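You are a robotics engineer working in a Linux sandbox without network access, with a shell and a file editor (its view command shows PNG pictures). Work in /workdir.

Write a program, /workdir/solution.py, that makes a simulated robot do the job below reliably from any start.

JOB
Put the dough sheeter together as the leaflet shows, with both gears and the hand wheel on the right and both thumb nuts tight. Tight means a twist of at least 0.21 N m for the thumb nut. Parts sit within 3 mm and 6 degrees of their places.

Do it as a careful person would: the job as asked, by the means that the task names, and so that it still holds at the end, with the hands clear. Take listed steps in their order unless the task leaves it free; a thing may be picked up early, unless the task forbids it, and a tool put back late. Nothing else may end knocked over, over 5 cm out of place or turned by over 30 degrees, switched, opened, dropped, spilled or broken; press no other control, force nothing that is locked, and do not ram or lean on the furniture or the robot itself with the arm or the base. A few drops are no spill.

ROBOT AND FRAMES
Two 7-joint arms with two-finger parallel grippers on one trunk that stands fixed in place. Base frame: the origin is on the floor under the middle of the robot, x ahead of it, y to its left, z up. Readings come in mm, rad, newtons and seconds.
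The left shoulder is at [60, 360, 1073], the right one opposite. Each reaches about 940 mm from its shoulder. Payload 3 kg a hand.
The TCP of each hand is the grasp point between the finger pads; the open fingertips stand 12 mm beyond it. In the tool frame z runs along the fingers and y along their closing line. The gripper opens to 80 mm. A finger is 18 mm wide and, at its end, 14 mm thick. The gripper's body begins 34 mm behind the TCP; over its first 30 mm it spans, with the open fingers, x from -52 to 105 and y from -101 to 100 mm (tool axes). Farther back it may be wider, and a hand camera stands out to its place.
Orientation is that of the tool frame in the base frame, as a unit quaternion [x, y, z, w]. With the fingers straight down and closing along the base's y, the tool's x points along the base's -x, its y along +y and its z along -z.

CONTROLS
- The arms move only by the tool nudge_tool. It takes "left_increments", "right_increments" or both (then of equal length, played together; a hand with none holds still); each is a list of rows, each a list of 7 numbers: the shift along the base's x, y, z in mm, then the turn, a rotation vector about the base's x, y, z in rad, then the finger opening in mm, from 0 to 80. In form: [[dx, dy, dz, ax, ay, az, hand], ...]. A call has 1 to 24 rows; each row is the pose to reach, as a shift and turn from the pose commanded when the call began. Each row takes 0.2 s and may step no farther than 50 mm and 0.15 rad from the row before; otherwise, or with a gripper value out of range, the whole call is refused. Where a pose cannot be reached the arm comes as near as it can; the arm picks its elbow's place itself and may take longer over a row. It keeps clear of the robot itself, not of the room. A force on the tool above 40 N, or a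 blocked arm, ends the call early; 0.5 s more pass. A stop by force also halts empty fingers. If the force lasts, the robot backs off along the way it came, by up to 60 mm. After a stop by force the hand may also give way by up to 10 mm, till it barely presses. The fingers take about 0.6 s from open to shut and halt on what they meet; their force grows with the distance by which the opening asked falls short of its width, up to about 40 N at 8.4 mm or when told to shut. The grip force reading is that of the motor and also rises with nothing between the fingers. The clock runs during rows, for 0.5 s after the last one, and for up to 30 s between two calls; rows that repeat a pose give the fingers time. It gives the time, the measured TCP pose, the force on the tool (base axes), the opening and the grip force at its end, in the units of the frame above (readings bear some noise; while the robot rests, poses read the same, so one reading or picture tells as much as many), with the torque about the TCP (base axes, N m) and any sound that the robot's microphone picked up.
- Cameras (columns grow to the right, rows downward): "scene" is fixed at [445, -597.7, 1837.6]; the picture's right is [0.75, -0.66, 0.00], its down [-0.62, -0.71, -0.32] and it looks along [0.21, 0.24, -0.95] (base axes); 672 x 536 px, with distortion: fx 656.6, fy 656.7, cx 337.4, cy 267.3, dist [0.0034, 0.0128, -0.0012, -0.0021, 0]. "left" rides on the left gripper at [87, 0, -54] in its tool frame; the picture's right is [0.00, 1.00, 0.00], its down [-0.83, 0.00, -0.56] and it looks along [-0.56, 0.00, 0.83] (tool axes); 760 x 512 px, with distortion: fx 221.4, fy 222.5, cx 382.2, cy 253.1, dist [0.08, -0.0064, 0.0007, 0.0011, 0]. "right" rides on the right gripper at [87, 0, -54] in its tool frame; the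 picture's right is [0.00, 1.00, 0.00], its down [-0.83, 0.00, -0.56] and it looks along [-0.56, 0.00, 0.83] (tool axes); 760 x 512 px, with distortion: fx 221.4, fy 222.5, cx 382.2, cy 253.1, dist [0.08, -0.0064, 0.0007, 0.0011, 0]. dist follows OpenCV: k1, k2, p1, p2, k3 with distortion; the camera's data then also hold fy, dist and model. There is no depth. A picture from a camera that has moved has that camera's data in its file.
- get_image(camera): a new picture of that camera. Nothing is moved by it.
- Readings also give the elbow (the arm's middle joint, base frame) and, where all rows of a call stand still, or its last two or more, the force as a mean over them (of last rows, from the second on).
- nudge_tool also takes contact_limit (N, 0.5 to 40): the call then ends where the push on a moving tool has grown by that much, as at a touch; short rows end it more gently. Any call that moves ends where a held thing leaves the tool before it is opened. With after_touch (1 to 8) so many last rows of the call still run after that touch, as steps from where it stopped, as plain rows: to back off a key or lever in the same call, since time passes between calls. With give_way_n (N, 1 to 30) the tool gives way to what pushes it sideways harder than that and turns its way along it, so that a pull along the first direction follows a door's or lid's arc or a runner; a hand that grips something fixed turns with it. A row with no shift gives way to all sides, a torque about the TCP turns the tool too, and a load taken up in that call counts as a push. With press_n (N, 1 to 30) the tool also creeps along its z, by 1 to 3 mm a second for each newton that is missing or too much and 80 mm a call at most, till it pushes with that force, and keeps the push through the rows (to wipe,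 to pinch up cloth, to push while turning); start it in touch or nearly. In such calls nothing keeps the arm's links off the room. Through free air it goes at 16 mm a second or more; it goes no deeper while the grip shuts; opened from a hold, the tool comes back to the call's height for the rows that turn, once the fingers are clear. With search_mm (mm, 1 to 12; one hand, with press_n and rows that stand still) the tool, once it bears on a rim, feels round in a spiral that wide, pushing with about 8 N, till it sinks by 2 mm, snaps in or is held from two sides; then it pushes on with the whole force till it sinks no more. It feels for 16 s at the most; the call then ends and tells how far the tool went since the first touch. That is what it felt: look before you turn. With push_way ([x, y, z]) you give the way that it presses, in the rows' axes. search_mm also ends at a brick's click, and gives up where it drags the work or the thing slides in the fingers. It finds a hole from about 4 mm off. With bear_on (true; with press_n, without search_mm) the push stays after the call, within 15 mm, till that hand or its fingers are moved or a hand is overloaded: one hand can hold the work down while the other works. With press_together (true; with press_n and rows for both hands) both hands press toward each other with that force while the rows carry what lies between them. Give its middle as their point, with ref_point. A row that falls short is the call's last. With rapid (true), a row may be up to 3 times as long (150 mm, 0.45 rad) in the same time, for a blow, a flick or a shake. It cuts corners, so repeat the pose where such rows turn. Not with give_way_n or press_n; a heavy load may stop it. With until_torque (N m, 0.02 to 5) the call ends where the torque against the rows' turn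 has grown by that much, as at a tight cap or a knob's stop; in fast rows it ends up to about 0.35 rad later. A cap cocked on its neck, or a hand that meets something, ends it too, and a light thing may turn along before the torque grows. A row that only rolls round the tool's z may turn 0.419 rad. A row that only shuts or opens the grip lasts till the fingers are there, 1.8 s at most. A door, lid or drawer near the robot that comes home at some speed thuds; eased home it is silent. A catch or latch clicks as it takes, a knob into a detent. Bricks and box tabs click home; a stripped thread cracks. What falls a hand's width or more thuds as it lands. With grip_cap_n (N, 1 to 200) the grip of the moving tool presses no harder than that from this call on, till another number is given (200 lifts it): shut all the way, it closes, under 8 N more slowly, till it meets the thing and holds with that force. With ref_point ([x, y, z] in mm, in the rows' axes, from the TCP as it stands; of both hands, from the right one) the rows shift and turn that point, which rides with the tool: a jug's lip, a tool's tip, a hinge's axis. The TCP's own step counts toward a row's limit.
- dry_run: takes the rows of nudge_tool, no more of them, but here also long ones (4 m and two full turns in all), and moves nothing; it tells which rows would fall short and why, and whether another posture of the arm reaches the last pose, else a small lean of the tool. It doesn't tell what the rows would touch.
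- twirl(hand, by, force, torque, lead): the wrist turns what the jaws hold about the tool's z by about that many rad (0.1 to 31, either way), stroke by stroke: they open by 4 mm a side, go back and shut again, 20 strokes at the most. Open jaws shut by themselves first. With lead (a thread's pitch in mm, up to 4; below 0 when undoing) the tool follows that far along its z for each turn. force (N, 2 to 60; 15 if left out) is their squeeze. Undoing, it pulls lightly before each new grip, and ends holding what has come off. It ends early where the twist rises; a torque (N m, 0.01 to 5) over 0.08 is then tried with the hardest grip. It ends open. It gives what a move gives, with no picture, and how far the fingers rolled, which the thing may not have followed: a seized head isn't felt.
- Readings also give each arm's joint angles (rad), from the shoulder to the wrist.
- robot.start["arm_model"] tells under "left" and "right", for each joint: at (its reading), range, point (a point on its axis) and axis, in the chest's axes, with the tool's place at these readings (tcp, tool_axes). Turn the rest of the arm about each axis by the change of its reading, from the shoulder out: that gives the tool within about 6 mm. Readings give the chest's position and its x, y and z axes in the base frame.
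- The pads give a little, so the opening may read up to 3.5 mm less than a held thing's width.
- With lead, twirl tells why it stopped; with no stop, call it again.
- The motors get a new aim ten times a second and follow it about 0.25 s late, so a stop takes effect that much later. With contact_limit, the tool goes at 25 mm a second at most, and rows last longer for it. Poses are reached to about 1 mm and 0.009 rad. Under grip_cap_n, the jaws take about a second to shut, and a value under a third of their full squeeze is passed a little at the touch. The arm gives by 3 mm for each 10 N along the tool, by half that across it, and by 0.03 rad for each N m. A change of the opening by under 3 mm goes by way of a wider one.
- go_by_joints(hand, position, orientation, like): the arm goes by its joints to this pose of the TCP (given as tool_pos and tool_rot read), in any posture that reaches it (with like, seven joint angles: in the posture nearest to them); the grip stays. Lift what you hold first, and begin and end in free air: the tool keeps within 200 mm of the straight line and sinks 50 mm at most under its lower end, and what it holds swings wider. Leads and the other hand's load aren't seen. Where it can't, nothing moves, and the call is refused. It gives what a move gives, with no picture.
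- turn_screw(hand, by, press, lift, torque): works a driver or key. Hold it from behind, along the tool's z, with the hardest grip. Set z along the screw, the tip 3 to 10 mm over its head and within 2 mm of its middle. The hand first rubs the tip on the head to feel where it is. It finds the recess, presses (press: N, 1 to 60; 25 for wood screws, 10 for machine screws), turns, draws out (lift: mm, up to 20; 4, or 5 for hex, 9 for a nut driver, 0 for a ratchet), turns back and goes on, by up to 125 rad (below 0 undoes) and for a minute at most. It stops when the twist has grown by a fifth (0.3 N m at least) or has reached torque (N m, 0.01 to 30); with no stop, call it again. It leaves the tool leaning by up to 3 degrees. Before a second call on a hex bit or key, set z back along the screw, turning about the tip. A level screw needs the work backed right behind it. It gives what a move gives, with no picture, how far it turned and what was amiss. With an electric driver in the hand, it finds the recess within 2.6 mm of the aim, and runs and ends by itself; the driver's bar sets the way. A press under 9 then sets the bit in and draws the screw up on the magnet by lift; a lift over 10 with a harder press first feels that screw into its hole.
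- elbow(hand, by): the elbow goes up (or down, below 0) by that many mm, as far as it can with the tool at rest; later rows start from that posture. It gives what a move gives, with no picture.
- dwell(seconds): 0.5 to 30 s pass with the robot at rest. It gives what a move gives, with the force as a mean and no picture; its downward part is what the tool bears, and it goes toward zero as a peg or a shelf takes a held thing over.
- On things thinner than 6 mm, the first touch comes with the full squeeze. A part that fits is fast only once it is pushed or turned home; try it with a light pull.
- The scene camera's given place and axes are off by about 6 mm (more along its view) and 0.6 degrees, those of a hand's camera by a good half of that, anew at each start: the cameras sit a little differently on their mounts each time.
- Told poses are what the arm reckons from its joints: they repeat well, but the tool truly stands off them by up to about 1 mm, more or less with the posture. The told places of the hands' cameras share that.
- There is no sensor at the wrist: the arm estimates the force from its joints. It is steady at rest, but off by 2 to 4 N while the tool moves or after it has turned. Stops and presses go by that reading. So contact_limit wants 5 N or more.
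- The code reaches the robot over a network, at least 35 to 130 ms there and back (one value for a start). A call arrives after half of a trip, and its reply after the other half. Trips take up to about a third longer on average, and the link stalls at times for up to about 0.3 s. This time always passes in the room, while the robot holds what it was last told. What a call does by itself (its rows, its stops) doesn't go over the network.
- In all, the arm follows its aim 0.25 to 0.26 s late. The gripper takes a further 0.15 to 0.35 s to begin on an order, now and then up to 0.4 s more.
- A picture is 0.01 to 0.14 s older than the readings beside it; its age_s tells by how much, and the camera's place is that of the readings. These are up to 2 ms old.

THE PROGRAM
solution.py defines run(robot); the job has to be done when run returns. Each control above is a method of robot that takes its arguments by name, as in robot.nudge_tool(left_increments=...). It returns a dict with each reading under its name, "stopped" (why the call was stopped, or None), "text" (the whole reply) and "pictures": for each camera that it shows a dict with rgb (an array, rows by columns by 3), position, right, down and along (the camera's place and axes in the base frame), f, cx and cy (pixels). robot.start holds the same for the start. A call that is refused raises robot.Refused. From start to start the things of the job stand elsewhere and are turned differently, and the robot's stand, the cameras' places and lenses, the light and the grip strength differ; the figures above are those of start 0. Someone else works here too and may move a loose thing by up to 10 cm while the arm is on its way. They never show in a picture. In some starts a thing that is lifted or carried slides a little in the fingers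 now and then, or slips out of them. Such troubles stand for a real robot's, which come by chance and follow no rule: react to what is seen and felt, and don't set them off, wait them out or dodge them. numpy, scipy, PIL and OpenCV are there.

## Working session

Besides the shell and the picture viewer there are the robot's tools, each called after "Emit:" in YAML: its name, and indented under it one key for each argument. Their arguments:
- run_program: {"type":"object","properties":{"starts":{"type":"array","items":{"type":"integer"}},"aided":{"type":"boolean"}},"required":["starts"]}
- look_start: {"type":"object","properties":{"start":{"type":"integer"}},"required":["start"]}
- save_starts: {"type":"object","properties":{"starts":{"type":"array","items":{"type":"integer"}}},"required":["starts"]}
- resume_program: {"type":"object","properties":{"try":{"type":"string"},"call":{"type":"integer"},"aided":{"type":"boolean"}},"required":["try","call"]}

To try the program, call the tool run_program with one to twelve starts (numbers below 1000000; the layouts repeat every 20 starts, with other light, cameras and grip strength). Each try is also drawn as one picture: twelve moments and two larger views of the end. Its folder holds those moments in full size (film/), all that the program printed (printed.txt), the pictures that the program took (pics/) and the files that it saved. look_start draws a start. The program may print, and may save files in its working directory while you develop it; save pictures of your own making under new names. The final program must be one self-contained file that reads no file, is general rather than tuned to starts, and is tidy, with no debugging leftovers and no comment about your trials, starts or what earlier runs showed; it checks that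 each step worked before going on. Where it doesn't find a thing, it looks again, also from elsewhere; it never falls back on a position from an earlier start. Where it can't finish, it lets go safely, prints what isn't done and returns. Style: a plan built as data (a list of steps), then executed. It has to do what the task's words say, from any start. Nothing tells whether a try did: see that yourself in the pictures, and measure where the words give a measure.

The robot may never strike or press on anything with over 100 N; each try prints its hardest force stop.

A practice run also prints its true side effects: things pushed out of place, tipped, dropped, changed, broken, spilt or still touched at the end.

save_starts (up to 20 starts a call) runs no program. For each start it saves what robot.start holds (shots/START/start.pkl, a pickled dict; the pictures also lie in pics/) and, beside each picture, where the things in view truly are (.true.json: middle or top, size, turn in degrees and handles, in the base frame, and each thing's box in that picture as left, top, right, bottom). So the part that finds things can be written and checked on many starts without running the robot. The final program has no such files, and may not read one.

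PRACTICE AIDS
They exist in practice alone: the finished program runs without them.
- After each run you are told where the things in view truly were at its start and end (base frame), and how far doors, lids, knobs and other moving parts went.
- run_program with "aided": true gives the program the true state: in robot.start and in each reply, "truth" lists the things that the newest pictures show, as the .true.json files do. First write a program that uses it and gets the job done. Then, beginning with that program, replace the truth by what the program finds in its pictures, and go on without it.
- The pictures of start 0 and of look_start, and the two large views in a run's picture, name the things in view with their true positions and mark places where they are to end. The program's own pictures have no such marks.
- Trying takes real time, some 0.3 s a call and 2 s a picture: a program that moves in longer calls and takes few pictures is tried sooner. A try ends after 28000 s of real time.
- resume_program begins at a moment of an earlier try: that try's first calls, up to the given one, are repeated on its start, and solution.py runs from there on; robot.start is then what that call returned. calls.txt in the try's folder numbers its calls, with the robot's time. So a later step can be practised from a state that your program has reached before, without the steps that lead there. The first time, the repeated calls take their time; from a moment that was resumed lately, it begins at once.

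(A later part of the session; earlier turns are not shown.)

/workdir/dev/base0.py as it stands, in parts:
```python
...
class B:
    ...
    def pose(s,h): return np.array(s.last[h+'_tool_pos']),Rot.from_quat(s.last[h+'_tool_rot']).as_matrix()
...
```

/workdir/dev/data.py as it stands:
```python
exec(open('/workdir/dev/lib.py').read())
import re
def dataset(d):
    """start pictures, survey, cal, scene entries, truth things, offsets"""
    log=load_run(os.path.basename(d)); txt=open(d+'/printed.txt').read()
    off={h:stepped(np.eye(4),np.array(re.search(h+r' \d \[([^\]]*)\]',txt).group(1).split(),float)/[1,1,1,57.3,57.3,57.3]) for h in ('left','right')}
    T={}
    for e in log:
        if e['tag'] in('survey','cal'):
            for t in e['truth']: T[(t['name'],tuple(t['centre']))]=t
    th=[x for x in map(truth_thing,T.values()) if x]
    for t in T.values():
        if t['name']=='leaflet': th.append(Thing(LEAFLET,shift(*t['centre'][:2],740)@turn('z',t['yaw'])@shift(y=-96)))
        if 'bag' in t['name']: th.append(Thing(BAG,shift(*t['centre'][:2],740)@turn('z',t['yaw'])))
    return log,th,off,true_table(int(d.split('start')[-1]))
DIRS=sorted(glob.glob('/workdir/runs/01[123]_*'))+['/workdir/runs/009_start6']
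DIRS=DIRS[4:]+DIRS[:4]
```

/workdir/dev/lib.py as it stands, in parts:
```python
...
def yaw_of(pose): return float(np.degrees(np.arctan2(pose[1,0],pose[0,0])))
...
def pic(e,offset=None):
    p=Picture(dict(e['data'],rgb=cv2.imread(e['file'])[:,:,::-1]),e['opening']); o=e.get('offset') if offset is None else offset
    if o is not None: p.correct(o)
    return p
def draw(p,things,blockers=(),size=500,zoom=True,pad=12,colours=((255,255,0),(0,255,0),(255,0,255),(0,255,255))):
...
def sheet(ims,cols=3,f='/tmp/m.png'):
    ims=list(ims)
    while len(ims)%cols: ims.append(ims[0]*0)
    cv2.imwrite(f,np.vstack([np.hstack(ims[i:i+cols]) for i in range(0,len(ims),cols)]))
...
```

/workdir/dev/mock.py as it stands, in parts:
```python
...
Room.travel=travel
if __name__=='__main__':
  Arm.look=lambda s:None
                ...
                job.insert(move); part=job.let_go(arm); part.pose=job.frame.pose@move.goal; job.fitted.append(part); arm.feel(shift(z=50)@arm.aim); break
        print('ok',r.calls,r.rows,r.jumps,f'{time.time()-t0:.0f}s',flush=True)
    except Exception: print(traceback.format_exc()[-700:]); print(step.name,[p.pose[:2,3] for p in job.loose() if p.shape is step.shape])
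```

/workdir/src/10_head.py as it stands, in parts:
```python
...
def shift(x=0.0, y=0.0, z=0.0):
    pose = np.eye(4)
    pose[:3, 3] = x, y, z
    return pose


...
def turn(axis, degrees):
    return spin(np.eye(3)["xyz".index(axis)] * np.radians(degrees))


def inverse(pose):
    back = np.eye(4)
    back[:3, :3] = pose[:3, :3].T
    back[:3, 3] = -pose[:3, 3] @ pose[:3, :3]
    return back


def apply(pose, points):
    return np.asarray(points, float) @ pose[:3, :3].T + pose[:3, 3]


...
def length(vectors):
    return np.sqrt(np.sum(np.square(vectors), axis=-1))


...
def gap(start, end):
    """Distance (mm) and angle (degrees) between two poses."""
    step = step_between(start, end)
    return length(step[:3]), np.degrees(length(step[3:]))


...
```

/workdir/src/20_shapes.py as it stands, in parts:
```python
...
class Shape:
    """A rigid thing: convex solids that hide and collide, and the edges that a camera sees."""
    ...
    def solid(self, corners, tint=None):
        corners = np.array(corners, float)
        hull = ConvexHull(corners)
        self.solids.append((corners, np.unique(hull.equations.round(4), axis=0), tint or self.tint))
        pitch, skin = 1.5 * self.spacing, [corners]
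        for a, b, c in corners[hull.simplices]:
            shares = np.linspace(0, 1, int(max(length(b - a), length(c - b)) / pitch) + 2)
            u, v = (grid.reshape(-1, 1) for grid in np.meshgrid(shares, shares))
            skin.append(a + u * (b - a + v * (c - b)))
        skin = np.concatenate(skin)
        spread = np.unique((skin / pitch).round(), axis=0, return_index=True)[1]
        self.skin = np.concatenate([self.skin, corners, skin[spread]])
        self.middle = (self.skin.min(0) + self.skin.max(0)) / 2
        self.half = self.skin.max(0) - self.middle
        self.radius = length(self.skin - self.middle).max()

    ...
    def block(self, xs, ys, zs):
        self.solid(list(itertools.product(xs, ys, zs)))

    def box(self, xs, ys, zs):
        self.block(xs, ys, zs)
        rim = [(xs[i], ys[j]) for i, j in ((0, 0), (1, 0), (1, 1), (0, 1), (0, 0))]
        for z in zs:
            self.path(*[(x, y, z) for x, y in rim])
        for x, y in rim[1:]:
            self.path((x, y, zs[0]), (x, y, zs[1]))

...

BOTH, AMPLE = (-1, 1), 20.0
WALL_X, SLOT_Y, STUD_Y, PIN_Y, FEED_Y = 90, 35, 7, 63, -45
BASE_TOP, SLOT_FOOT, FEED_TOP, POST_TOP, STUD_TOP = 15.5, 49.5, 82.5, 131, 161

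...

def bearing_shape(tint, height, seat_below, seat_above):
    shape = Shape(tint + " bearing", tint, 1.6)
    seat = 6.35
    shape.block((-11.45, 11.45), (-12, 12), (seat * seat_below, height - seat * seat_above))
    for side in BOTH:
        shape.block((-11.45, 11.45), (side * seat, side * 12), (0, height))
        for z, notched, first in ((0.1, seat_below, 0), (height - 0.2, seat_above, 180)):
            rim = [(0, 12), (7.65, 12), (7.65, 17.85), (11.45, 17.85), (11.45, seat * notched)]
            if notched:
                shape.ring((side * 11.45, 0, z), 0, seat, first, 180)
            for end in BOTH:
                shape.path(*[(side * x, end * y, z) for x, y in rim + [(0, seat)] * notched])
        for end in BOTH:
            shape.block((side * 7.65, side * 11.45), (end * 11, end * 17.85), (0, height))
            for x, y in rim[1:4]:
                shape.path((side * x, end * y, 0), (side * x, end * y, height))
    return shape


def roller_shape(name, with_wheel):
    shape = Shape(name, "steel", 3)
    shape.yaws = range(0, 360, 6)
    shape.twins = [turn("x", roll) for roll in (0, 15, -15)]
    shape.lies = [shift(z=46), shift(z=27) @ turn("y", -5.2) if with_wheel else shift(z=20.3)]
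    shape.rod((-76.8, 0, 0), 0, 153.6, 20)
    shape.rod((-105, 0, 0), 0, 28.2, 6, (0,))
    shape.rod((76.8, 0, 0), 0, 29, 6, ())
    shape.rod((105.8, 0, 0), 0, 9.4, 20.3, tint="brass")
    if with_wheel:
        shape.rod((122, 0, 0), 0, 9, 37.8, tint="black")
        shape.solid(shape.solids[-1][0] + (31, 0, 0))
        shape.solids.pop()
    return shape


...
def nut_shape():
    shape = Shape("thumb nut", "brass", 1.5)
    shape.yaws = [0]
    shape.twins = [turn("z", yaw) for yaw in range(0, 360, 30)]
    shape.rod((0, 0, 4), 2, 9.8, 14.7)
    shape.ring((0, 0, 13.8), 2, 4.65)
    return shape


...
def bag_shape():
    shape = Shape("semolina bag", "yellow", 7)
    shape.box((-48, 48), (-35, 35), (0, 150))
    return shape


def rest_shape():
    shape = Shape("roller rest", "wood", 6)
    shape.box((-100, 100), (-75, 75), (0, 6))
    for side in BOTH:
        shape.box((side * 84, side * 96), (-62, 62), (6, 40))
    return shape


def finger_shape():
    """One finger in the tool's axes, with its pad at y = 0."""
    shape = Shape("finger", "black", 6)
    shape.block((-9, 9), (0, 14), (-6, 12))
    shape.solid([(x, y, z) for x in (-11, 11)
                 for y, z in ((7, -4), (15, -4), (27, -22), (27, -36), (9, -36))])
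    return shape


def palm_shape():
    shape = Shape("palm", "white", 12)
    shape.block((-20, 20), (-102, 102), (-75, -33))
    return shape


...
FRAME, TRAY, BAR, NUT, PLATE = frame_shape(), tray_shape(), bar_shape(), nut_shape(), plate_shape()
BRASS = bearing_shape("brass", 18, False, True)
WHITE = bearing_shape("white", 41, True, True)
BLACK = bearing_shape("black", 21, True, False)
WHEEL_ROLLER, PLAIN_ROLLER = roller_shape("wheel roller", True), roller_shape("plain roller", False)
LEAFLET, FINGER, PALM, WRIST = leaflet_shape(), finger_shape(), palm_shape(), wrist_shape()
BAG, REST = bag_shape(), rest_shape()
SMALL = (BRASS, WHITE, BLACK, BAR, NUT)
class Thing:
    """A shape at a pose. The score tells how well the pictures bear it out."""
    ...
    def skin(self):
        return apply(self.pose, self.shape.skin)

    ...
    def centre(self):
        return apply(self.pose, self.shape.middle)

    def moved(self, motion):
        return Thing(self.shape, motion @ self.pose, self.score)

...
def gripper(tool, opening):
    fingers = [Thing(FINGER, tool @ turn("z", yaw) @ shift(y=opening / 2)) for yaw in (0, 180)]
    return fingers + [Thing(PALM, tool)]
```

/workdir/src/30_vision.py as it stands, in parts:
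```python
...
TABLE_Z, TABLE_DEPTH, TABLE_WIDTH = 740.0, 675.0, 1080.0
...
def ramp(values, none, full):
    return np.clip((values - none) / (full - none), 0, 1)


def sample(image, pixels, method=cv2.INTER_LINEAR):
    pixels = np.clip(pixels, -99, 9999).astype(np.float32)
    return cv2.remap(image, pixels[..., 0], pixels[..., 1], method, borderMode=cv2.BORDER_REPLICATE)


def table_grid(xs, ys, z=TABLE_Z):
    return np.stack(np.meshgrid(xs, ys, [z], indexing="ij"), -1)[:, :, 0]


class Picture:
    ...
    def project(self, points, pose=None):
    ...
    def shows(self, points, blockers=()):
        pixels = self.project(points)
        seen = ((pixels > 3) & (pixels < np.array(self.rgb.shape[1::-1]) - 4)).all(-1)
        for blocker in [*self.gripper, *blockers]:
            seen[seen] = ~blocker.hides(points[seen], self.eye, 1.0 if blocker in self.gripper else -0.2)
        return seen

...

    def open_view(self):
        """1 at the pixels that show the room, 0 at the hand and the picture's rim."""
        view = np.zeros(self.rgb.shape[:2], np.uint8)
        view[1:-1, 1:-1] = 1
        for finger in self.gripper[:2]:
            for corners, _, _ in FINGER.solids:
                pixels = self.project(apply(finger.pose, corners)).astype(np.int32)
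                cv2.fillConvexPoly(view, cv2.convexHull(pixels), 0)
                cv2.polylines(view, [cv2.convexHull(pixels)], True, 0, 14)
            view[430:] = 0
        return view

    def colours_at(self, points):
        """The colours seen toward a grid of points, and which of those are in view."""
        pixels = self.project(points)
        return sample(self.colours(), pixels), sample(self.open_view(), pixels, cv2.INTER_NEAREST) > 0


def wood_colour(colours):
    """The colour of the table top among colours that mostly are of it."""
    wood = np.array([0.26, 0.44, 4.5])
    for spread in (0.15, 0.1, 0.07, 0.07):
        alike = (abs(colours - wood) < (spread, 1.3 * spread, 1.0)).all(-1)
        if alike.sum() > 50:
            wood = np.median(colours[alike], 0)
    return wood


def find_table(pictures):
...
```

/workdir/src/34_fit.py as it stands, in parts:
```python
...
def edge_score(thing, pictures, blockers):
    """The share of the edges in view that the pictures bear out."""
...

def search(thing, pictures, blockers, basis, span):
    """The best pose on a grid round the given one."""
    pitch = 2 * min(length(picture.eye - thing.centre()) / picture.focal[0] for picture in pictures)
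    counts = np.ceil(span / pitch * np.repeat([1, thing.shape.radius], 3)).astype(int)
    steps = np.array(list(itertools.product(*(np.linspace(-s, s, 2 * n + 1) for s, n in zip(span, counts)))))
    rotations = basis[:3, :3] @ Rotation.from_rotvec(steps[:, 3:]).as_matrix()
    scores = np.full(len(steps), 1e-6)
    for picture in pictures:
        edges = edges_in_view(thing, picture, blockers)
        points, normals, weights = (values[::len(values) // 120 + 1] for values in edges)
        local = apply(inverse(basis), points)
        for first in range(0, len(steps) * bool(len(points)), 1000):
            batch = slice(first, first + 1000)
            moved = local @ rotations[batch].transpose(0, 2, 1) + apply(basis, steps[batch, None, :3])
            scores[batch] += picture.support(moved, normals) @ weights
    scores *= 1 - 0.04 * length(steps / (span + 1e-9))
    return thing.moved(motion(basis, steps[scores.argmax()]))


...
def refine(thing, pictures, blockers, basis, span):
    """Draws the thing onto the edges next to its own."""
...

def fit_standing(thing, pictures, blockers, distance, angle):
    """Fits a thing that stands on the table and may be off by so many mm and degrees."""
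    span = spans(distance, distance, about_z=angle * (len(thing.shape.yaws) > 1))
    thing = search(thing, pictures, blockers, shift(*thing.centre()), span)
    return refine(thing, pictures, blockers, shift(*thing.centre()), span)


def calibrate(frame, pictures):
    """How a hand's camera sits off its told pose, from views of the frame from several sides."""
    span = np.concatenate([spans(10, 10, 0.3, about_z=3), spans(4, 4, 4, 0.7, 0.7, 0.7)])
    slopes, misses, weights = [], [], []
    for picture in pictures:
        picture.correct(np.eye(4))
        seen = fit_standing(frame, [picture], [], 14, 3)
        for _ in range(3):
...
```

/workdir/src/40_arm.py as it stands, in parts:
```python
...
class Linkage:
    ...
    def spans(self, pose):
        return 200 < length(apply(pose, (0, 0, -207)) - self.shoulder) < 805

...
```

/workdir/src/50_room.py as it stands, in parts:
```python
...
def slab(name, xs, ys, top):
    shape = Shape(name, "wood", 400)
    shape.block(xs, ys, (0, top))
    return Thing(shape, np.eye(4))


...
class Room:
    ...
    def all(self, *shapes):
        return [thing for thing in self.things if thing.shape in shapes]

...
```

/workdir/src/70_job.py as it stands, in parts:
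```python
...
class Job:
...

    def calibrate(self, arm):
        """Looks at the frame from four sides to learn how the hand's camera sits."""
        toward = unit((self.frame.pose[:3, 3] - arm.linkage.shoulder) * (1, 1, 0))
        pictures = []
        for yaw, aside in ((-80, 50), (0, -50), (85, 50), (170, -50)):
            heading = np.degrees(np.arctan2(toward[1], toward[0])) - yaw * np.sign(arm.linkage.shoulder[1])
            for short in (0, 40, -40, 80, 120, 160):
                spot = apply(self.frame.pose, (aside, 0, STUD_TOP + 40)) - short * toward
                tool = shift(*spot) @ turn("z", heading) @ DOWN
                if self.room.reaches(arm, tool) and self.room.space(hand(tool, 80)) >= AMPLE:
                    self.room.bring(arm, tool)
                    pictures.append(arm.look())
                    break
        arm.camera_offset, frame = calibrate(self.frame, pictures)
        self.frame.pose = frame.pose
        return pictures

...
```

View /tmp/m.png

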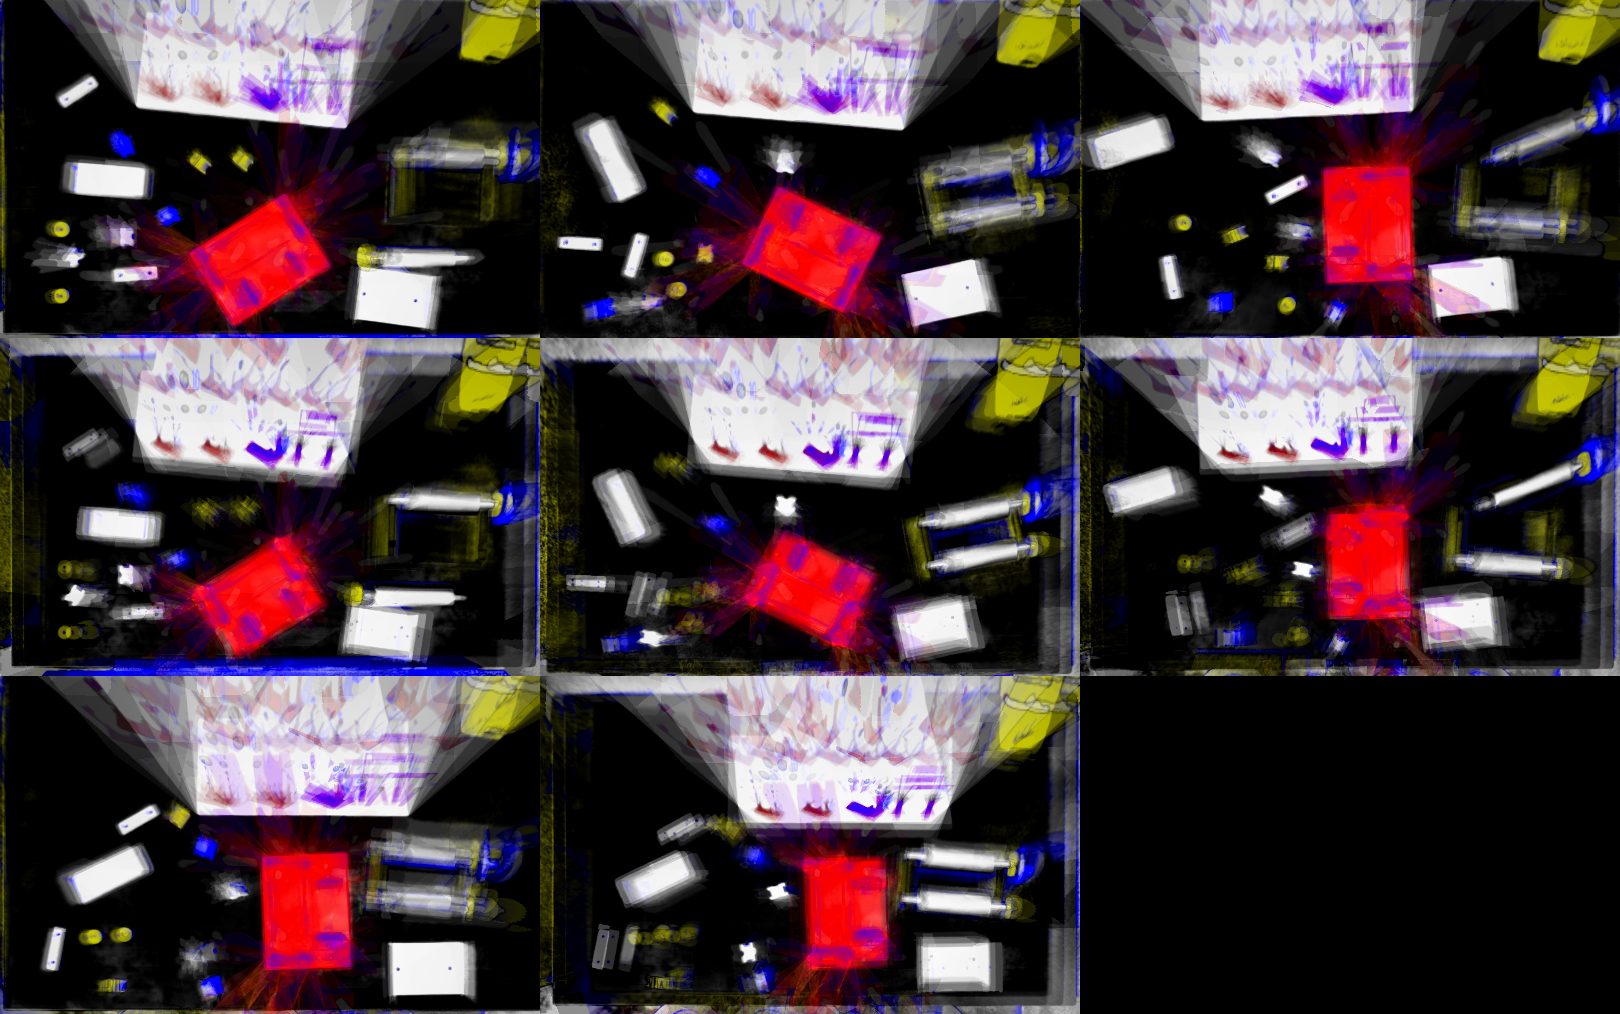

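```bash
cd /workdir && cat > dev/ed.py <<'E'
import glob
def path(f): return glob.glob(f'/workdir/src/{f}*')[0]
def sub(f,a,b,n=1):
    f=path(f); s=open(f).read(); assert s.count(a)==n or (n==0 and a in s),(f,a,s.count(a)); open(f,'w').write(s.replace(a,b))
def between(f,a,b,new):
    f=path(f); s=open(f).read(); i=s.index(a); j=s.index(b,i+1) if b else len(s); open(f,'w').write(s[:i]+new+s[j:])
E
python3 - <<'E'
exec(open('/workdir/dev/ed.py').read())
for a,b in (('"red"','RED'),('"steel"','PALE'),('"paper"','PALE'),('"yellow"','YELLOW'),('"wood", 6','YELLOW, 6'),('tint="brass"','tint=YELLOW'),('tint="black"','tint=DARK'),('"brass", 1.5','YELLOW, 1.5'),('"black", 6','DARK, 6'),('"white", 12','PALE, 12'),
  ('bearing_shape("brass",','bearing_shape("brass", YELLOW,'),('bearing_shape("white",','bearing_shape("white", PALE,'),('bearing_shape("black",','bearing_shape("black", DARK,'),
  ('def bearing_shape(tint,','def bearing_shape(colour, tint,'),('Shape(tint + " bearing"','Shape(colour + " bearing"'),
  ('BOTH, AMPLE = (-1, 1), 20.0\n','BOTH, AMPLE = (-1, 1), 20.0\nTINTS = RED, YELLOW, PALE, DARK = "red", "yellow", "pale", "dark"\n')): sub('20',a,b,0)
between('20','def rest_shape','def finger_shape','''def rest_shape():
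    shape = Shape("roller rest", YELLOW, 5)
    for side in BOTH:
        shape.box((side * 84, side * 96), (-62, 62), (0, 42))
        shape.box((-100, 100), (side * 60, side * 75), (0, 6))
    return shape


''')
sub('50','Shape(name, "wood", 400)','Shape(name, None, 400)')
sub('30','''        return sample(self.colours(), pixels), sample(self.open_view(), pixels, cv2.INTER_NEAREST) > 0
''','''        return sample(self.colours(), pixels), sample(self.open_view(), pixels, cv2.INTER_NEAREST) > 0

    def tints(self, table):
        """Per pixel, from 0 to 1: how much it differs from the table top toward each of the TINTS."""
        top, seen = self.colours_at(table_grid(np.arange(table.front, table.back, 6),
                                               np.arange(table.right, table.left, 6)))
        colours = self.colours()
        red, yellow, _ = np.moveaxis(colours - wood_colour(top[seen]).astype(np.float32), -1, 0)
        around = cv2.medianBlur((colours[::4, ::4, 2] * 45).astype(np.uint8), 45)
        dark = cv2.resize(around, red.shape[::-1]) / np.float32(45) - colours[..., 2]
        return np.dstack([ramp(red - 0.3 * yellow, 0.15, 0.35), ramp(yellow, 0.15, 0.4),
                          ramp(-red - yellow, 0.12, 0.32), ramp(dark, 0.45, 0.95)])
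''')
between('30','    def open_view','    def colours_at','''    def open_view(self, blockers=()):
        """1 at the pixels that show the room, 0 at the hand, the blockers and the picture's rim."""
        view = np.zeros(self.rgb.shape[:2], np.uint8)
        view[1:430 if self.gripper else -1, 1:-1] = 1
        for blocker in [*self.gripper[:2], *blockers]:
            for corners, _, _ in blocker.shape.solids:
                hull = cv2.convexHull(self.project(apply(blocker.pose, corners)).astype(np.int32))
                cv2.fillConvexPoly(view, hull, 0)
                cv2.polylines(view, [hull], True, 0, 14 if blocker.shape is FINGER else 3)
        return view

''')
open('/workdir/src/36_find.py','w').write('''

# ---------------------------------------------------------------- finding things

class Chart:
    """The tints that the pictures show on level planes over a part of the table."""

    PITCH = 3

    def __init__(self, pictures, table, area, blockers):
        self.xs = np.arange(max(area.front, table.front - 20), min(area.back, table.back + 20), self.PITCH)
        self.ys = np.arange(max(area.right, table.right - 20), min(area.left, table.left + 20), self.PITCH)
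        self.pictures, self.layers = pictures, {}
        self.views = [(picture.tints(table), picture.open_view(blockers)) for picture in pictures]

    def layer(self, height):
        if height not in self.layers:
            grid, sums, weights = table_grid(self.xs, self.ys, TABLE_Z + height), 0, 0.05
            for picture, (tints, view) in zip(self.pictures, self.views):
                pixels, distances = picture.project(grid), length(grid - picture.eye)
                steep = (picture.eye[2] - TABLE_Z) / distances
                weight = (sample(view, pixels, cv2.INTER_NEAREST) * (300 * steep / distances) ** 2)[..., None]
                sums, weights = sums + weight * sample(tints, pixels), weights + weight
            self.layers[height] = dict(zip(TINTS, cv2.split((sums / weights).astype(np.float32))))
        return self.layers[height]

    def likeness(self, shape, pose):
        """Per cell: how much more the shape's tints show inside its outline than round it."""
        half = int((shape.radius + length(shape.middle[:2])) / self.PITCH) + 8
        solids = [(apply(pose, corners), tint) for corners, _, tint in shape.solids]

        def cover(chosen):
            mask = np.zeros((2 * half + 1,) * 2, np.float32)
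            for corners in chosen:
                cells = (corners[:, 1::-1] / self.PITCH + half).round().astype(np.int32)
                cv2.fillConvexPoly(mask, cv2.convexHull(cells), 1)
            return mask

        whole = cover(corners for corners, _ in solids)
        halo = cv2.dilate(whole, cv2.getStructuringElement(cv2.MORPH_ELLIPSE, (9, 9))) - whole
        foot, top = solids[0][0][:, 2].min(), solids[0][0][:, 2].max()
        total, weights = 0, 0
        for share, tint in itertools.product((0.25, 0.85), TINTS):
            height = round(foot + share * min(top - foot, 40))
            inside = cover(c for c, own in solids if own == tint and c[:, 2].min() <= height <= c[:, 2].max())
            if inside.any():
                kernel, weight = inside / inside.sum() - halo / halo.sum(), inside.sum() ** 0.3
                total += weight * cv2.filter2D(self.layer(height)[tint], -1, kernel, borderType=cv2.BORDER_CONSTANT)
                weights += weight
        return total / weights

    def guesses(self, shape, lies, count):
        """The likeliest places of the shape."""
        peaks, guesses = [], []
        for (kind, lie), yaw in itertools.product(enumerate(lies), shape.yaws):
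            likeness = self.likeness(shape, turn("z", yaw) @ lie)
            tops = (likeness >= cv2.dilate(likeness, np.ones((9, 9)))) & (likeness > max(0.04, 0.3 * likeness.max()))
            peaks += [(likeness[i, j], kind, self.xs[i], self.ys[j], yaw) for i, j in np.argwhere(tops)]
        for peak in sorted(peaks, reverse=True):
            if len(guesses) < count and all(
                    (abs(np.subtract(peak, other))[1:] > (0, 14, 14, 180 if shape.radius < 35 else 45)).any()
                    for other in guesses):
                guesses.append(peak)
        return [Thing(shape, shift(x, y, TABLE_Z) @ turn("z", yaw) @ lies[kind], likeness)
                for likeness, kind, x, y, yaw in guesses]

    def confirm(self, guess, known):
        """The guess fitted to the edges in the nearest pictures, and its merit."""
        probes = guess.skin()[::len(guess.shape.skin) // 20 + 1]
        pictures = sorted(self.pictures, key=lambda picture: (
            -picture.shows(probes, known).mean() * (picture.eye[2] - TABLE_Z) / length(picture.eye - guess.centre()) ** 2))
        distance, angle = 5 + guess.shape.radius / 25, 90 if guess.shape.radius < 35 else 8
        thing = fit_standing(guess, pictures[:3], known, distance, angle)
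        return thing.score * np.sqrt(guess.score), thing

    def find(self, wanted, known):
        """Things of the wanted shapes, at most one for each mention, where no known thing is."""
        wanted, found, sightings = list(wanted), [], []
        for shape in dict.fromkeys(wanted):
            guesses = self.guesses(shape, shape.lies, 40)
            free = (guess for guess in guesses if all(guess.distance(thing) > -3 for thing in known))
            sightings += [self.confirm(guess, known) for guess in itertools.islice(free, 6)]
        for merit, thing in sorted(sightings, key=lambda sighting: -sighting[0]):
            if thing.shape in wanted and all(thing.distance(other) > 0 for other in found):
                wanted.remove(thing.shape)
                found.append(thing)
                thing.merit = merit
        self.sightings = sightings
        return found
''')
E
cat > dev/dettest.py <<'E'
exec(open('/workdir/dev/data.py').read())
def err(t,th):
    c=[x for x in th if x.shape is t.shape]; x=min(c,key=lambda x:gap(x.pose,t.pose)[0]); a=(yaw_of(t.pose)-yaw_of(x.pose))
    per=360 if t.shape in (FRAME,WHEEL_ROLLER,PLAIN_ROLLER,LEAFLET) else 180
    return gap(x.pose,t.pose)[0],0 if t.shape is NUT else abs((a+per/2)%per-per/2)
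def good(t,th):
    d,a=err(t,th); return d<(25 if t.shape in (BAG,LEAFLET) else 10 if t.shape in (FRAME,REST) else 5) and a<(30 if t.shape is BAG else 12)
if __name__=='__main__':
  for d in DIRS[int(sys.argv[1])::int(sys.argv[2])]:
    log,th,off,table=dataset(d); t0=time.time(); out=[]
    def rep(ch,f,n):
        for t in f:
            if not good(t,th): out.append(f'BAD {t.shape.name} {np.round(err(t,th))} m{t.merit:.2f} s{t.score:.2f}')
        if len(f)<n: out.append('MISSING')
        fa=[m for m,t in ch.sightings if not good(t,th) and all(t.distance(o)>0 for o in f)]
        out.append(f"[{min([t.merit for t in f]+[9]):.2f} s{min([t.score for t in f]+[9]):.2f} f{max(fa+[0]):.2f}]")
    P=[pic(e) for e in log if e['tag']=='survey']; ch=Chart(P,table,table,[]); known=[]
    for g in ([FRAME],[LEAFLET],[BAG]): f=ch.find(g,known); rep(ch,f,1); known+=f
    known[0]=[t for t in th if t.shape is FRAME][0]
    P=[pic(e,off[e['cam']]) for e in log if e['tag'] in('survey','cal')]; ch=Chart(P,table,table,known[:1])
    for g in ([WHEEL_ROLLER,PLAIN_ROLLER,PLATE,TRAY],[REST],2*SMALL): f=ch.find(g,known); rep(ch,f,len(g)); known+=f
    print(d[-7:],f'{time.time()-t0:.0f}s',*out,flush=True)
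E
export OMP_NUM_THREADS=1 OPENBLAS_NUM_THREADS=1; (python3 dev/dettest.py 0 8 & python3 dev/dettest.py 2 8; wait)
```

```text
start20 14s [0.70 s0.87 f0.00] [0.62 s0.97 f0.24] [0.32 s0.47 f0.00] [0.61 s0.81 f0.57] BAD roller rest [787.   2.] m0.06 s0.15 [0.06 s0.15 f0.00] BAD thumb nut [793.   0.] m0.27 s0.50 BAD thumb nut [917.   0.] m0.20 s0.42 [0.20 s0.42 f0.52]Traceback (most recent call last):
  File "/workdir/dev/dettest.py", line 18, in <module>
    for g in ([FRAME],[LEAFLET],[BAG]): f=ch.find(g,known); rep(ch,f,1); known+=f
                                                            ~~~^^^^^^^^
  File "/workdir/dev/dettest.py", line 13, in rep
    if not good(t,th): out.append(f'BAD {t.shape.name} {np.round(err(t,th))} m{t.merit:.2f} s{t.score:.2f}')
           ~~~~^^^^^^
  File "/workdir/dev/dettest.py", line 7, in good
    d,a=err(t,th); return d<(25 if t.shape in (BAG,LEAFLET) else 10 if t.shape in (FRAME,REST) else 5) and a<(30 if t.shape is BAG else 12)
        ~~~^^^^^^
  File "/workdir/dev/dettest.py", line 3, in err
    c=[x for x in th if x.shape is t.shape]; x=min(c,key=lambda x:gap(x.pose,t.pose)[0]); a=(yaw_of(t.pose)-yaw_of(x.pose))
                                               ~~~^^^^^^^^^^^^^^^^^^^^^^^^^^^^^^^^^^^^^^
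ValueError: min() iterable argument is empty
Traceback (most recent call last):
  File "/workdir/dev/dettest.py", line 18, in <module>
    for g in ([FRAME],[LEAFLET],[BAG]): f=ch.find(g,known); rep(ch,f,1); known+=f
                                                            ~~~^^^^^^^^
  File "/workdir/dev/dettest.py", line 13, in rep
    if not good(t,th): out.append(f'BAD {t.shape.name} {np.round(err(t,th))} m{t.merit:.2f} s{t.score:.2f}')
           ~~~~^^^^^^
  File "/workdir/dev/dettest.py", line 7, in good
    d,a=err(t,th); return d<(25 if t.shape in (BAG,LEAFLET) else 10 if t.shape in (FRAME,REST) else 5) and a<(30 if t.shape is BAG else 12)
        ~~~^^^^^^
  File "/workdir/dev/dettest.py", line 3, in err
    c=[x for x in th if x.shape is t.shape]; x=min(c,key=lambda x:gap(x.pose,t.pose)[0]); a=(yaw_of(t.pose)-yaw_of(x.pose))
                                               ~~~^^^^^^^^^^^^^^^^^^^^^^^^^^^^^^^^^^^^^^
ValueError: min() iterable argument is empty
```

```bash
cd /workdir && sed -i 's/c=\[x for x in th if x.shape is t.shape\]; x=min/c=[x for x in th if x.shape is t.shape] or [t]; x=min/' dev/dettest.py && cat > /tmp/a.py <<'E'
exec(open('/workdir/dev/data.py').read())
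ims=[]
for d in (DIRS[2],DIRS[12]):
    log,th,off,table=dataset(d); P=[pic(e,off[e['cam']]) for e in log if e['tag'][:4] in('surv','pick')]
    r=[t for t in th if t.shape is REST][0]; P.sort(key=lambda p:length(p.eye-r.centre()))
    ims+=[draw(p,[r],th,480) for p in P[:3]]
sheet(ims)
E
python3 /tmp/a.py
```

```text
(no output)
```

View /tmp/m.png

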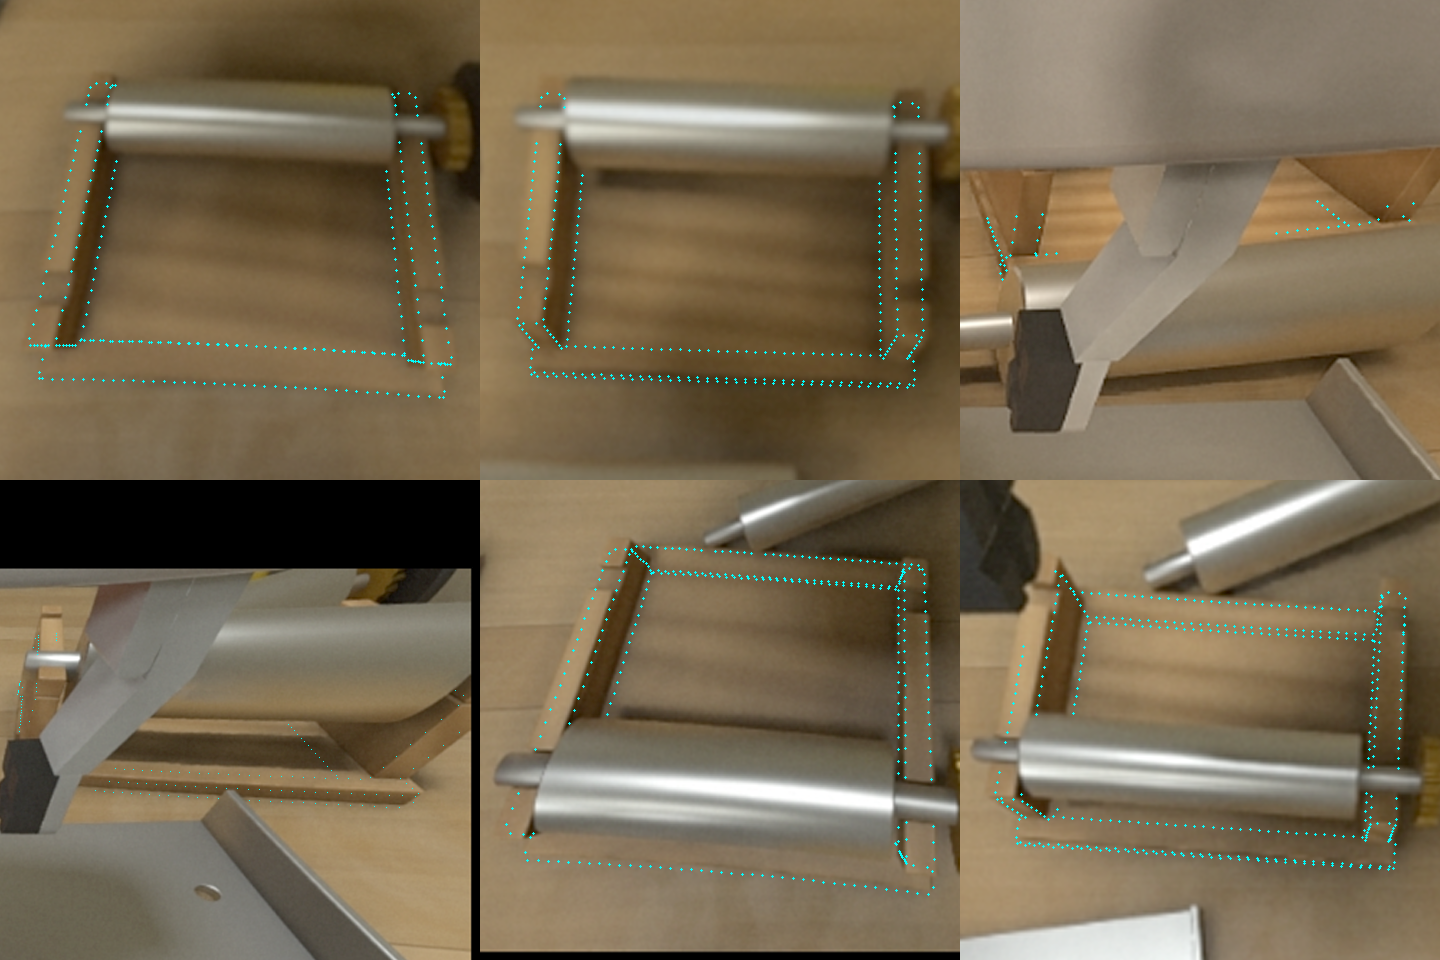

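```bash
cd /workdir && python3 - <<'E'
exec(open('/workdir/dev/ed.py').read())
between('20','def rest_shape','def finger_shape','''def rest_shape():
    shape = Shape("roller rest", YELLOW, 5)
    for side in BOTH:
        cheek = (side * 85, side * 95)
        shape.block(cheek, (-62, 62), (10, 39))
        shape.box(cheek, (-30, 30), (10, 48))
    shape.box((-100, 100), (-75, 75), (0, 10))
    return shape


''')
s=open('dev/dettest.py').read().replace('known[:1]','known').replace('[REST],','')
s=s.replace("    print(d[-7:]","""    R=[t for t in known if t.pose[2,3]>780]; c=[Thing(REST,r.pose@shift(y=42*s,z=-46),1) for r in R for s in BOTH]; c=[ch.confirm(g,known)[1] for g in c]; out.append('rest '+' '.join(f"{'+' if good(t,th) else '-'}{t.score:.2f}" for t in c))
    print(d[-7:]""")
open('dev/dettest.py','w').write(s)
E
export OMP_NUM_THREADS=1 OPENBLAS_NUM_THREADS=1; (python3 dev/dettest.py 0 2 >/tmp/1 & python3 dev/dettest.py 1 2 > /tmp/2; wait); sort /tmp/1 /tmp/2 | sed 's/0\././g' | cut -c6-
```

```text
t0 13s [.71 s.89 f.00] [.61 s.96 f.28] [.33 s.49 f.00] [.61 s.82 f.39] MISSING [.43 s.69 f.29] rest -.20 +.61 +.61 -.28
t2 13s [.67 s.82 f.00] [.61 s.96 f.27] [.31 s.45 f.00] [.52 s.70 f.00] [.59 s.71 f.42] rest +.68 -.25
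t3 13s [.54 s.69 f.00] [.41 s.65 f.26] [.33 s.48 f.00] [.55 s.73 f.36] MISSING [.54 s.74 f.36] rest -.20 +.58 +.58 -.21
t6 13s [.57 s.73 f.00] [.51 s.80 f.25] [.28 s.42 f.00] [.58 s.78 f.40] [.47 s.72 f.32] rest -.19 +.53 +.51 -.14
t8 13s [.65 s.87 f.00] [.56 s.91 f.40] [.34 s.56 f.00] [.55 s.80 f.09] BAD black bearing [ . 67.] m.21 s.33 [.21 s.33 f.42] rest -.26 +.61
20 13s [.70 s.87 f.00] [.62 s.97 f.24] [.32 s.47 f.00] [.61 s.81 f.39] [.48 s.70 f.31] rest -.18 +.64 +.64 -.31
21 13s [.66 s.80 f.00] [.57 s.94 f.24] [.34 s.51 f.00] [.60 s.77 f.21] [.55 s.73 f.26] rest -.28 +.51 +.50 -.23
22 13s [.51 s.66 f.00] [.50 s.82 f.23] [.29 s.43 f.00] [.46 s.63 f.00] [.57 s.69 f.49] rest +.63 -.25
23 13s [.63 s.80 f.00] [.61 s.98 f.30] [.32 s.48 f.00] [.60 s.78 f.41] [.52 s.73 f.31] rest -.25 +.67 +.67 -.18
24 13s [.62 s.76 f.00] [.50 s.80 f.28] [.28 s.41 f.00] [.58 s.78 f.39] [.54 s.68 f.40] rest -.27 +.67 +.66 -.16
25 12s [.64 s.82 f.00] [.58 s.94 f.34] [.28 s.42 f.00] [.59 s.80 f.30] BAD black bearing [ 5. 15.] m.35 s.64 [.35 s.64 f.37] rest -.19 +.59 +.59 -.24
26 13s [.62 s.80 f.00] [.59 s.92 f.25] [.28 s.42 f.00] [.59 s.79 f.40] [.48 s.77 f.27] rest -.20 +.55 +.54 -.12
27 12s [.64 s.79 f.00] [.49 s.83 f.23] [.35 s.51 f.00] [.58 s.79 f.00] [.46 s.58 f.34] rest -.20 +.60 +.61 -.18
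28 13s [.59 s.82 f.00] [.57 s.91 f.43] [.30 s.45 f.00] [.58 s.84 f.00] BAD black bearing [ 1. 61.] m.29 s.40 BAD black bearing [ 1. 56.] m.19 s.30 [.19 s.30 f.51] rest -.25 +.74
29 13s [.47 s.67 f.00] [.38 s.63 f.27] [.30 s.45 f.00] [.61 s.79 f.44] [.53 s.65 f.34] rest +.71 -.28 -.23 +.71
30 13s [.58 s.72 f.00] [.57 s.92 f.28] [.26 s.50 f.00] BAD plain roller [84.  .] m.63 s.82 BAD wheel roller [85.  .] m.37 s.56 [.37 s.56 f.34] BAD black bearing [66.  26.] m.32 s.52 [.32 s.52 f.33] rest +.60 -.21 -.24 +.57
31 13s [.54 s.69 f.00] [.49 s.84 f.25] [.31 s.46 f.00] BAD plain roller [85.  .] m.61 s.83 BAD wheel roller [83.  .] m.38 s.58 [.38 s.58 f.39] BAD black bearing [669.  63.] m.23 s.42 [.23 s.42 f.36] rest +.61 -.20 -.15 +.61
32 13s [.49 s.62 f.00] [.46 s.76 f.28] [.31 s.47 f.00] [.54 s.79 f.00] BAD black bearing [598.  23.] m.24 s.40 [.24 s.40 f.39] rest -.29 +.58
33 14s [.58 s.75 f.00] [.40 s.68 f.35] [.32 s.48 f.00] [.59 s.80 f.43] BAD black bearing [ 8. 87.] m.26 s.43 [.26 s.43 f.37] rest -.22 +.64 +.65 -.19
34 13s [.65 s.81 f.00] [.53 s.90 f.27] [.35 s.53 f.00] [.62 s.80 f.00] BAD black bearing [551.  64.] m.26 s.50 [.26 s.50 f.39] rest +.71 -.26 -.23 +.71
35 13s [.66 s.78 f.00] [.48 s.79 f.22] [.25 s.38 f.00] [.55 s.73 f.45] [.52 s.71 f.37] rest -.20 +.48 +.49 -.19
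36 13s [.66 s.85 f.00] [.55 s.87 f.28] [.34 s.52 f.00] [.52 s.82 f.21] [.47 s.67 f.42] rest -.19 +.65
37 13s [.66 s.84 f.00] [.58 s.95 f.46] [.31 s.47 f.00] [.63 s.82 f.42] BAD black bearing [ 6. 1.] m.28 s.48 MISSING [.28 s.48 f.28] rest -.25 +.60 +.58 -.25
38 13s [.51 s.63 f.00] [.48 s.79 f.27] [.27 s.41 f.00] [.63 s.79 f.36] [.52 s.77 f.35] rest +.65 -.23 -.24 +.63
39 13s [.66 s.78 f.00] [.60 s.97 f.24] [.30 s.46 f.00] [.64 s.79 f.50] [.42 s.68 f.39] rest -.22 +.62 +.61 -.21
```

```bash
cd /workdir && python3 - <<'E'
exec(open('/workdir/dev/ed.py').read())
between('34','def fit_standing','def calibrate','''def fit_standing(thing, pictures, blockers, distance, angle):
    """Fits a thing that stands on the table and may be off by so many mm and degrees."""
    centre, fits = shift(*thing.centre()), []
    sectors = int(np.ceil(angle / 10))
    span = spans(distance, distance, about_z=angle / sectors)
    for yaw in np.linspace(-angle, angle, 2 * sectors + 1)[1::2]:
        near = search(thing.moved(centre @ turn("z", yaw) @ inverse(centre)), pictures, blockers, centre, span)
        near.score = edge_score(near, pictures, blockers)
        fits.append(near)
    fits = [refine(near, pictures, blockers, shift(*near.centre()), span) for near in by_score(fits)[:2]]
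    return by_score(fits)[0]


''')
sub('34','def search(','''def by_score(things):
    return sorted(things, key=lambda thing: -thing.score)


def search(''')
s=open('dev/dettest.py').read().replace('[WHEEL_ROLLER,PLAIN','[WHEEL_ROLLER],[PLAIN')
s='\n'.join(l for l in s.split('\n') if not l.startswith('    R=['))
open('dev/dettest.py','w').write(s)
E
export OMP_NUM_THREADS=1 OPENBLAS_NUM_THREADS=1; (python3 dev/dettest.py 0 2 >/tmp/1 & python3 dev/dettest.py 1 2 > /tmp/2; wait); sort /tmp/1 /tmp/2 | sed 's/0\././g' | cut -c6-12,60-
```

```text
t0 16s  [.61 s.82 f.43] [.65 s.84 f.39] MISSING [.43 s.69 f.36]
t2 16s  [.59 s.82 f.22] [.52 s.70 f.00] [.59 s.71 f.42]
t3 16s  [.55 s.73 f.39] [.59 s.75 f.36] MISSING [.54 s.74 f.36]
t6 16s  [.58 s.78 f.40] [.64 s.81 f.40] [.47 s.73 f.32]
t8 15s  [.55 s.83 f.38] [.60 s.80 f.09] [.53 s.74 f.42]
20 17s  [.61 s.83 f.41] [.64 s.81 f.39] [.48 s.70 f.34]
21 16s  [.60 s.81 f.41] [.62 s.77 f.61] [.55 s.73 f.34]
22 15s  [.57 s.79 f.20] [.46 s.63 f.00] [.57 s.70 f.49]
23 15s  [.60 s.78 f.41] [.65 s.83 f.41] [.52 s.73 f.37]
24 17s  [.58 s.79 f.40] [.61 s.78 f.39] [.54 s.68 f.40]
25 15s  [.59 s.80 f.43] [.67 s.84 f.30] BAD black bearing [ 6. 11.] m.34 s.62 [.34 s.62 f.37]
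26 16s  [.59 s.79 f.40] [.64 s.81 f.40] [.48 s.77 f.32]
27 16s  [.58 s.80 f.38] [.60 s.79 f.00] [.46 s.58 f.34]
28 16s  [.58 s.84 f.40] [.63 s.85 f.09] [.54 s.72 f.51]
29 16s  [.61 s.85 f.43] [.61 s.79 f.58] [.53 s.65 f.34]
30 16s  [.61 s.81 f.37] [.60 s.75 f.36] BAD black bearing [71.  62.] m.34 s.54 [.34 s.54 f.31]
31 16s  [.59 s.81 f.38] BAD plain roller [85.  .] m.61 s.83 [.61 s.83 f.41] BAD black bearing [6. 5.] m.26 s.51 [.26 s.51 f.36]
32 16s  [.54 s.79 f.39] [.63 s.83 f.26] BAD black bearing [5. 1.] m.31 s.59 [.31 s.59 f.39]
33 17s  [.59 s.80 f.42] [.64 s.81 f.43] [.49 s.71 f.37]
34 15s  [.63 s.83 f.41] [.62 s.80 f.58] BAD black bearing [551.  76.] m.30 s.58 [.30 s.58 f.40]
35 16s  [.55 s.76 f.38] [.58 s.73 f.45] [.53 s.71 f.37]
36 17s  [.52 s.82 f.40] [.62 s.82 f.21] [.47 s.67 f.42]
37 16s  [.63 s.82 f.42] [.66 s.82 f.62] BAD black bearing [5. 3.] m.29 s.50 MISSING [.29 s.50 f.28]
38 16s  [.63 s.82 f.41] [.63 s.79 f.35] [.52 s.77 f.35]
39 16s  [.64 s.84 f.41] [.64 s.79 f.50] [.42 s.68 f.39]
```

```bash
cd /workdir && python3 - <<'E'
exec(open('/workdir/dev/ed.py').read())
sub('20','np.concatenate([self.skin, corners, skin[spread]])','np.concatenate([self.skin, corners, [corners.mean(0)], skin[spread]])')
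E
cat > /tmp/a.py <<'E'
__name__='x'
exec(open('/workdir/dev/dettest.py').read())
ims=[]
for d in [x for x in DIRS if x.split('start')[1] in ('0','3','25','30','31','34','37')]:
    log,th,off,table=dataset(d); P=[pic(e,off[e['cam']]) for e in log if e['tag'] in('survey','cal')]
    known=[t for t in th if t.shape not in SMALL]; ch=Chart(P,table,table,[t for t in known if t.shape in (FRAME,LEAFLET,BAG)])
    f=ch.find(2*SMALL,known)
    for t in th:
        if t.shape in SMALL and not any(good(x,[t]) for x in f if x.shape is t.shape):
            g=min(ch.guesses(t.shape,t.shape.lies,40),key=lambda g:gap(g.pose,t.pose)[0]); t.score=1
            print(d[-2:],t.shape.name,t.pose[:2,3],'guess',(g.pose-t.pose)[:2,3],round(g.score,2),'truefit',round(ch.confirm(t,known)[1].score,2),[round(float(g.score),2) for g in ch.guesses(t.shape,t.shape.lies,9)])
            im=np.dstack([ch.layer(12)[k] for k in (DARK,PALE,YELLOW)]); i,j=int((t.pose[0,3]-ch.xs[0])/3),int((t.pose[1,3]-ch.ys[0])/3)
            ims+=[cv2.resize((cv2.getRectSubPix(im,(50,50),(j,i))[::-1,::-1]*255).astype(np.uint8),(220,220)),draw(min(P,key=lambda p:length(p.eye-t.centre())+1e3*(not p.shows(t.centre()[None],known)[0])),[t],th,220)]
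sheet(ims,6)
E
python3 /tmp/a.py
```

```text
25 black bearing [367. 133.] guess [12. -9.] 0.3 truefit 0.83 [0.62, 0.38, 0.36, 0.3, 0.26, 0.25, 0.24, 0.18, 0.18]
30 black bearing [352. 155.] guess [ 10. -11.] 0.31 truefit 0.79 [0.39, 0.38, 0.37, 0.32, 0.31, 0.3, 0.28, 0.27, 0.27]
31 black bearing [286. 104.] guess [12. -6.] 0.25 truefit 0.83 [0.62, 0.3, 0.3, 0.28, 0.27, 0.26, 0.25, 0.25, 0.23]
34 black bearing [392. 341.] guess [ 16. -11.] 0.23 truefit 0.8 [0.38, 0.3, 0.29, 0.28, 0.28, 0.27, 0.26, 0.23, 0.22]
37 white bearing [509.  89.] guess [-4.  5.] 0.41 truefit 0.83 [0.59, 0.5, 0.48, 0.48, 0.47, 0.45, 0.41, 0.4, 0.39]
37 black bearing [442.  77.] guess [12. -7.] 0.35 truefit 0.84 [0.66, 0.35, 0.33, 0.32, 0.32, 0.3, 0.23, 0.22, 0.19]
t0 white bearing [491.  55.] guess [-5. -2.] 0.43 truefit 0.8 [0.59, 0.54, 0.51, 0.48, 0.47, 0.46, 0.46, 0.43, 0.41]
t3 white bearing [453.  42.] guess [-6.  2.] 0.46 truefit 0.79 [0.56, 0.56, 0.55, 0.54, 0.5, 0.49, 0.46, 0.41, 0.39]
```

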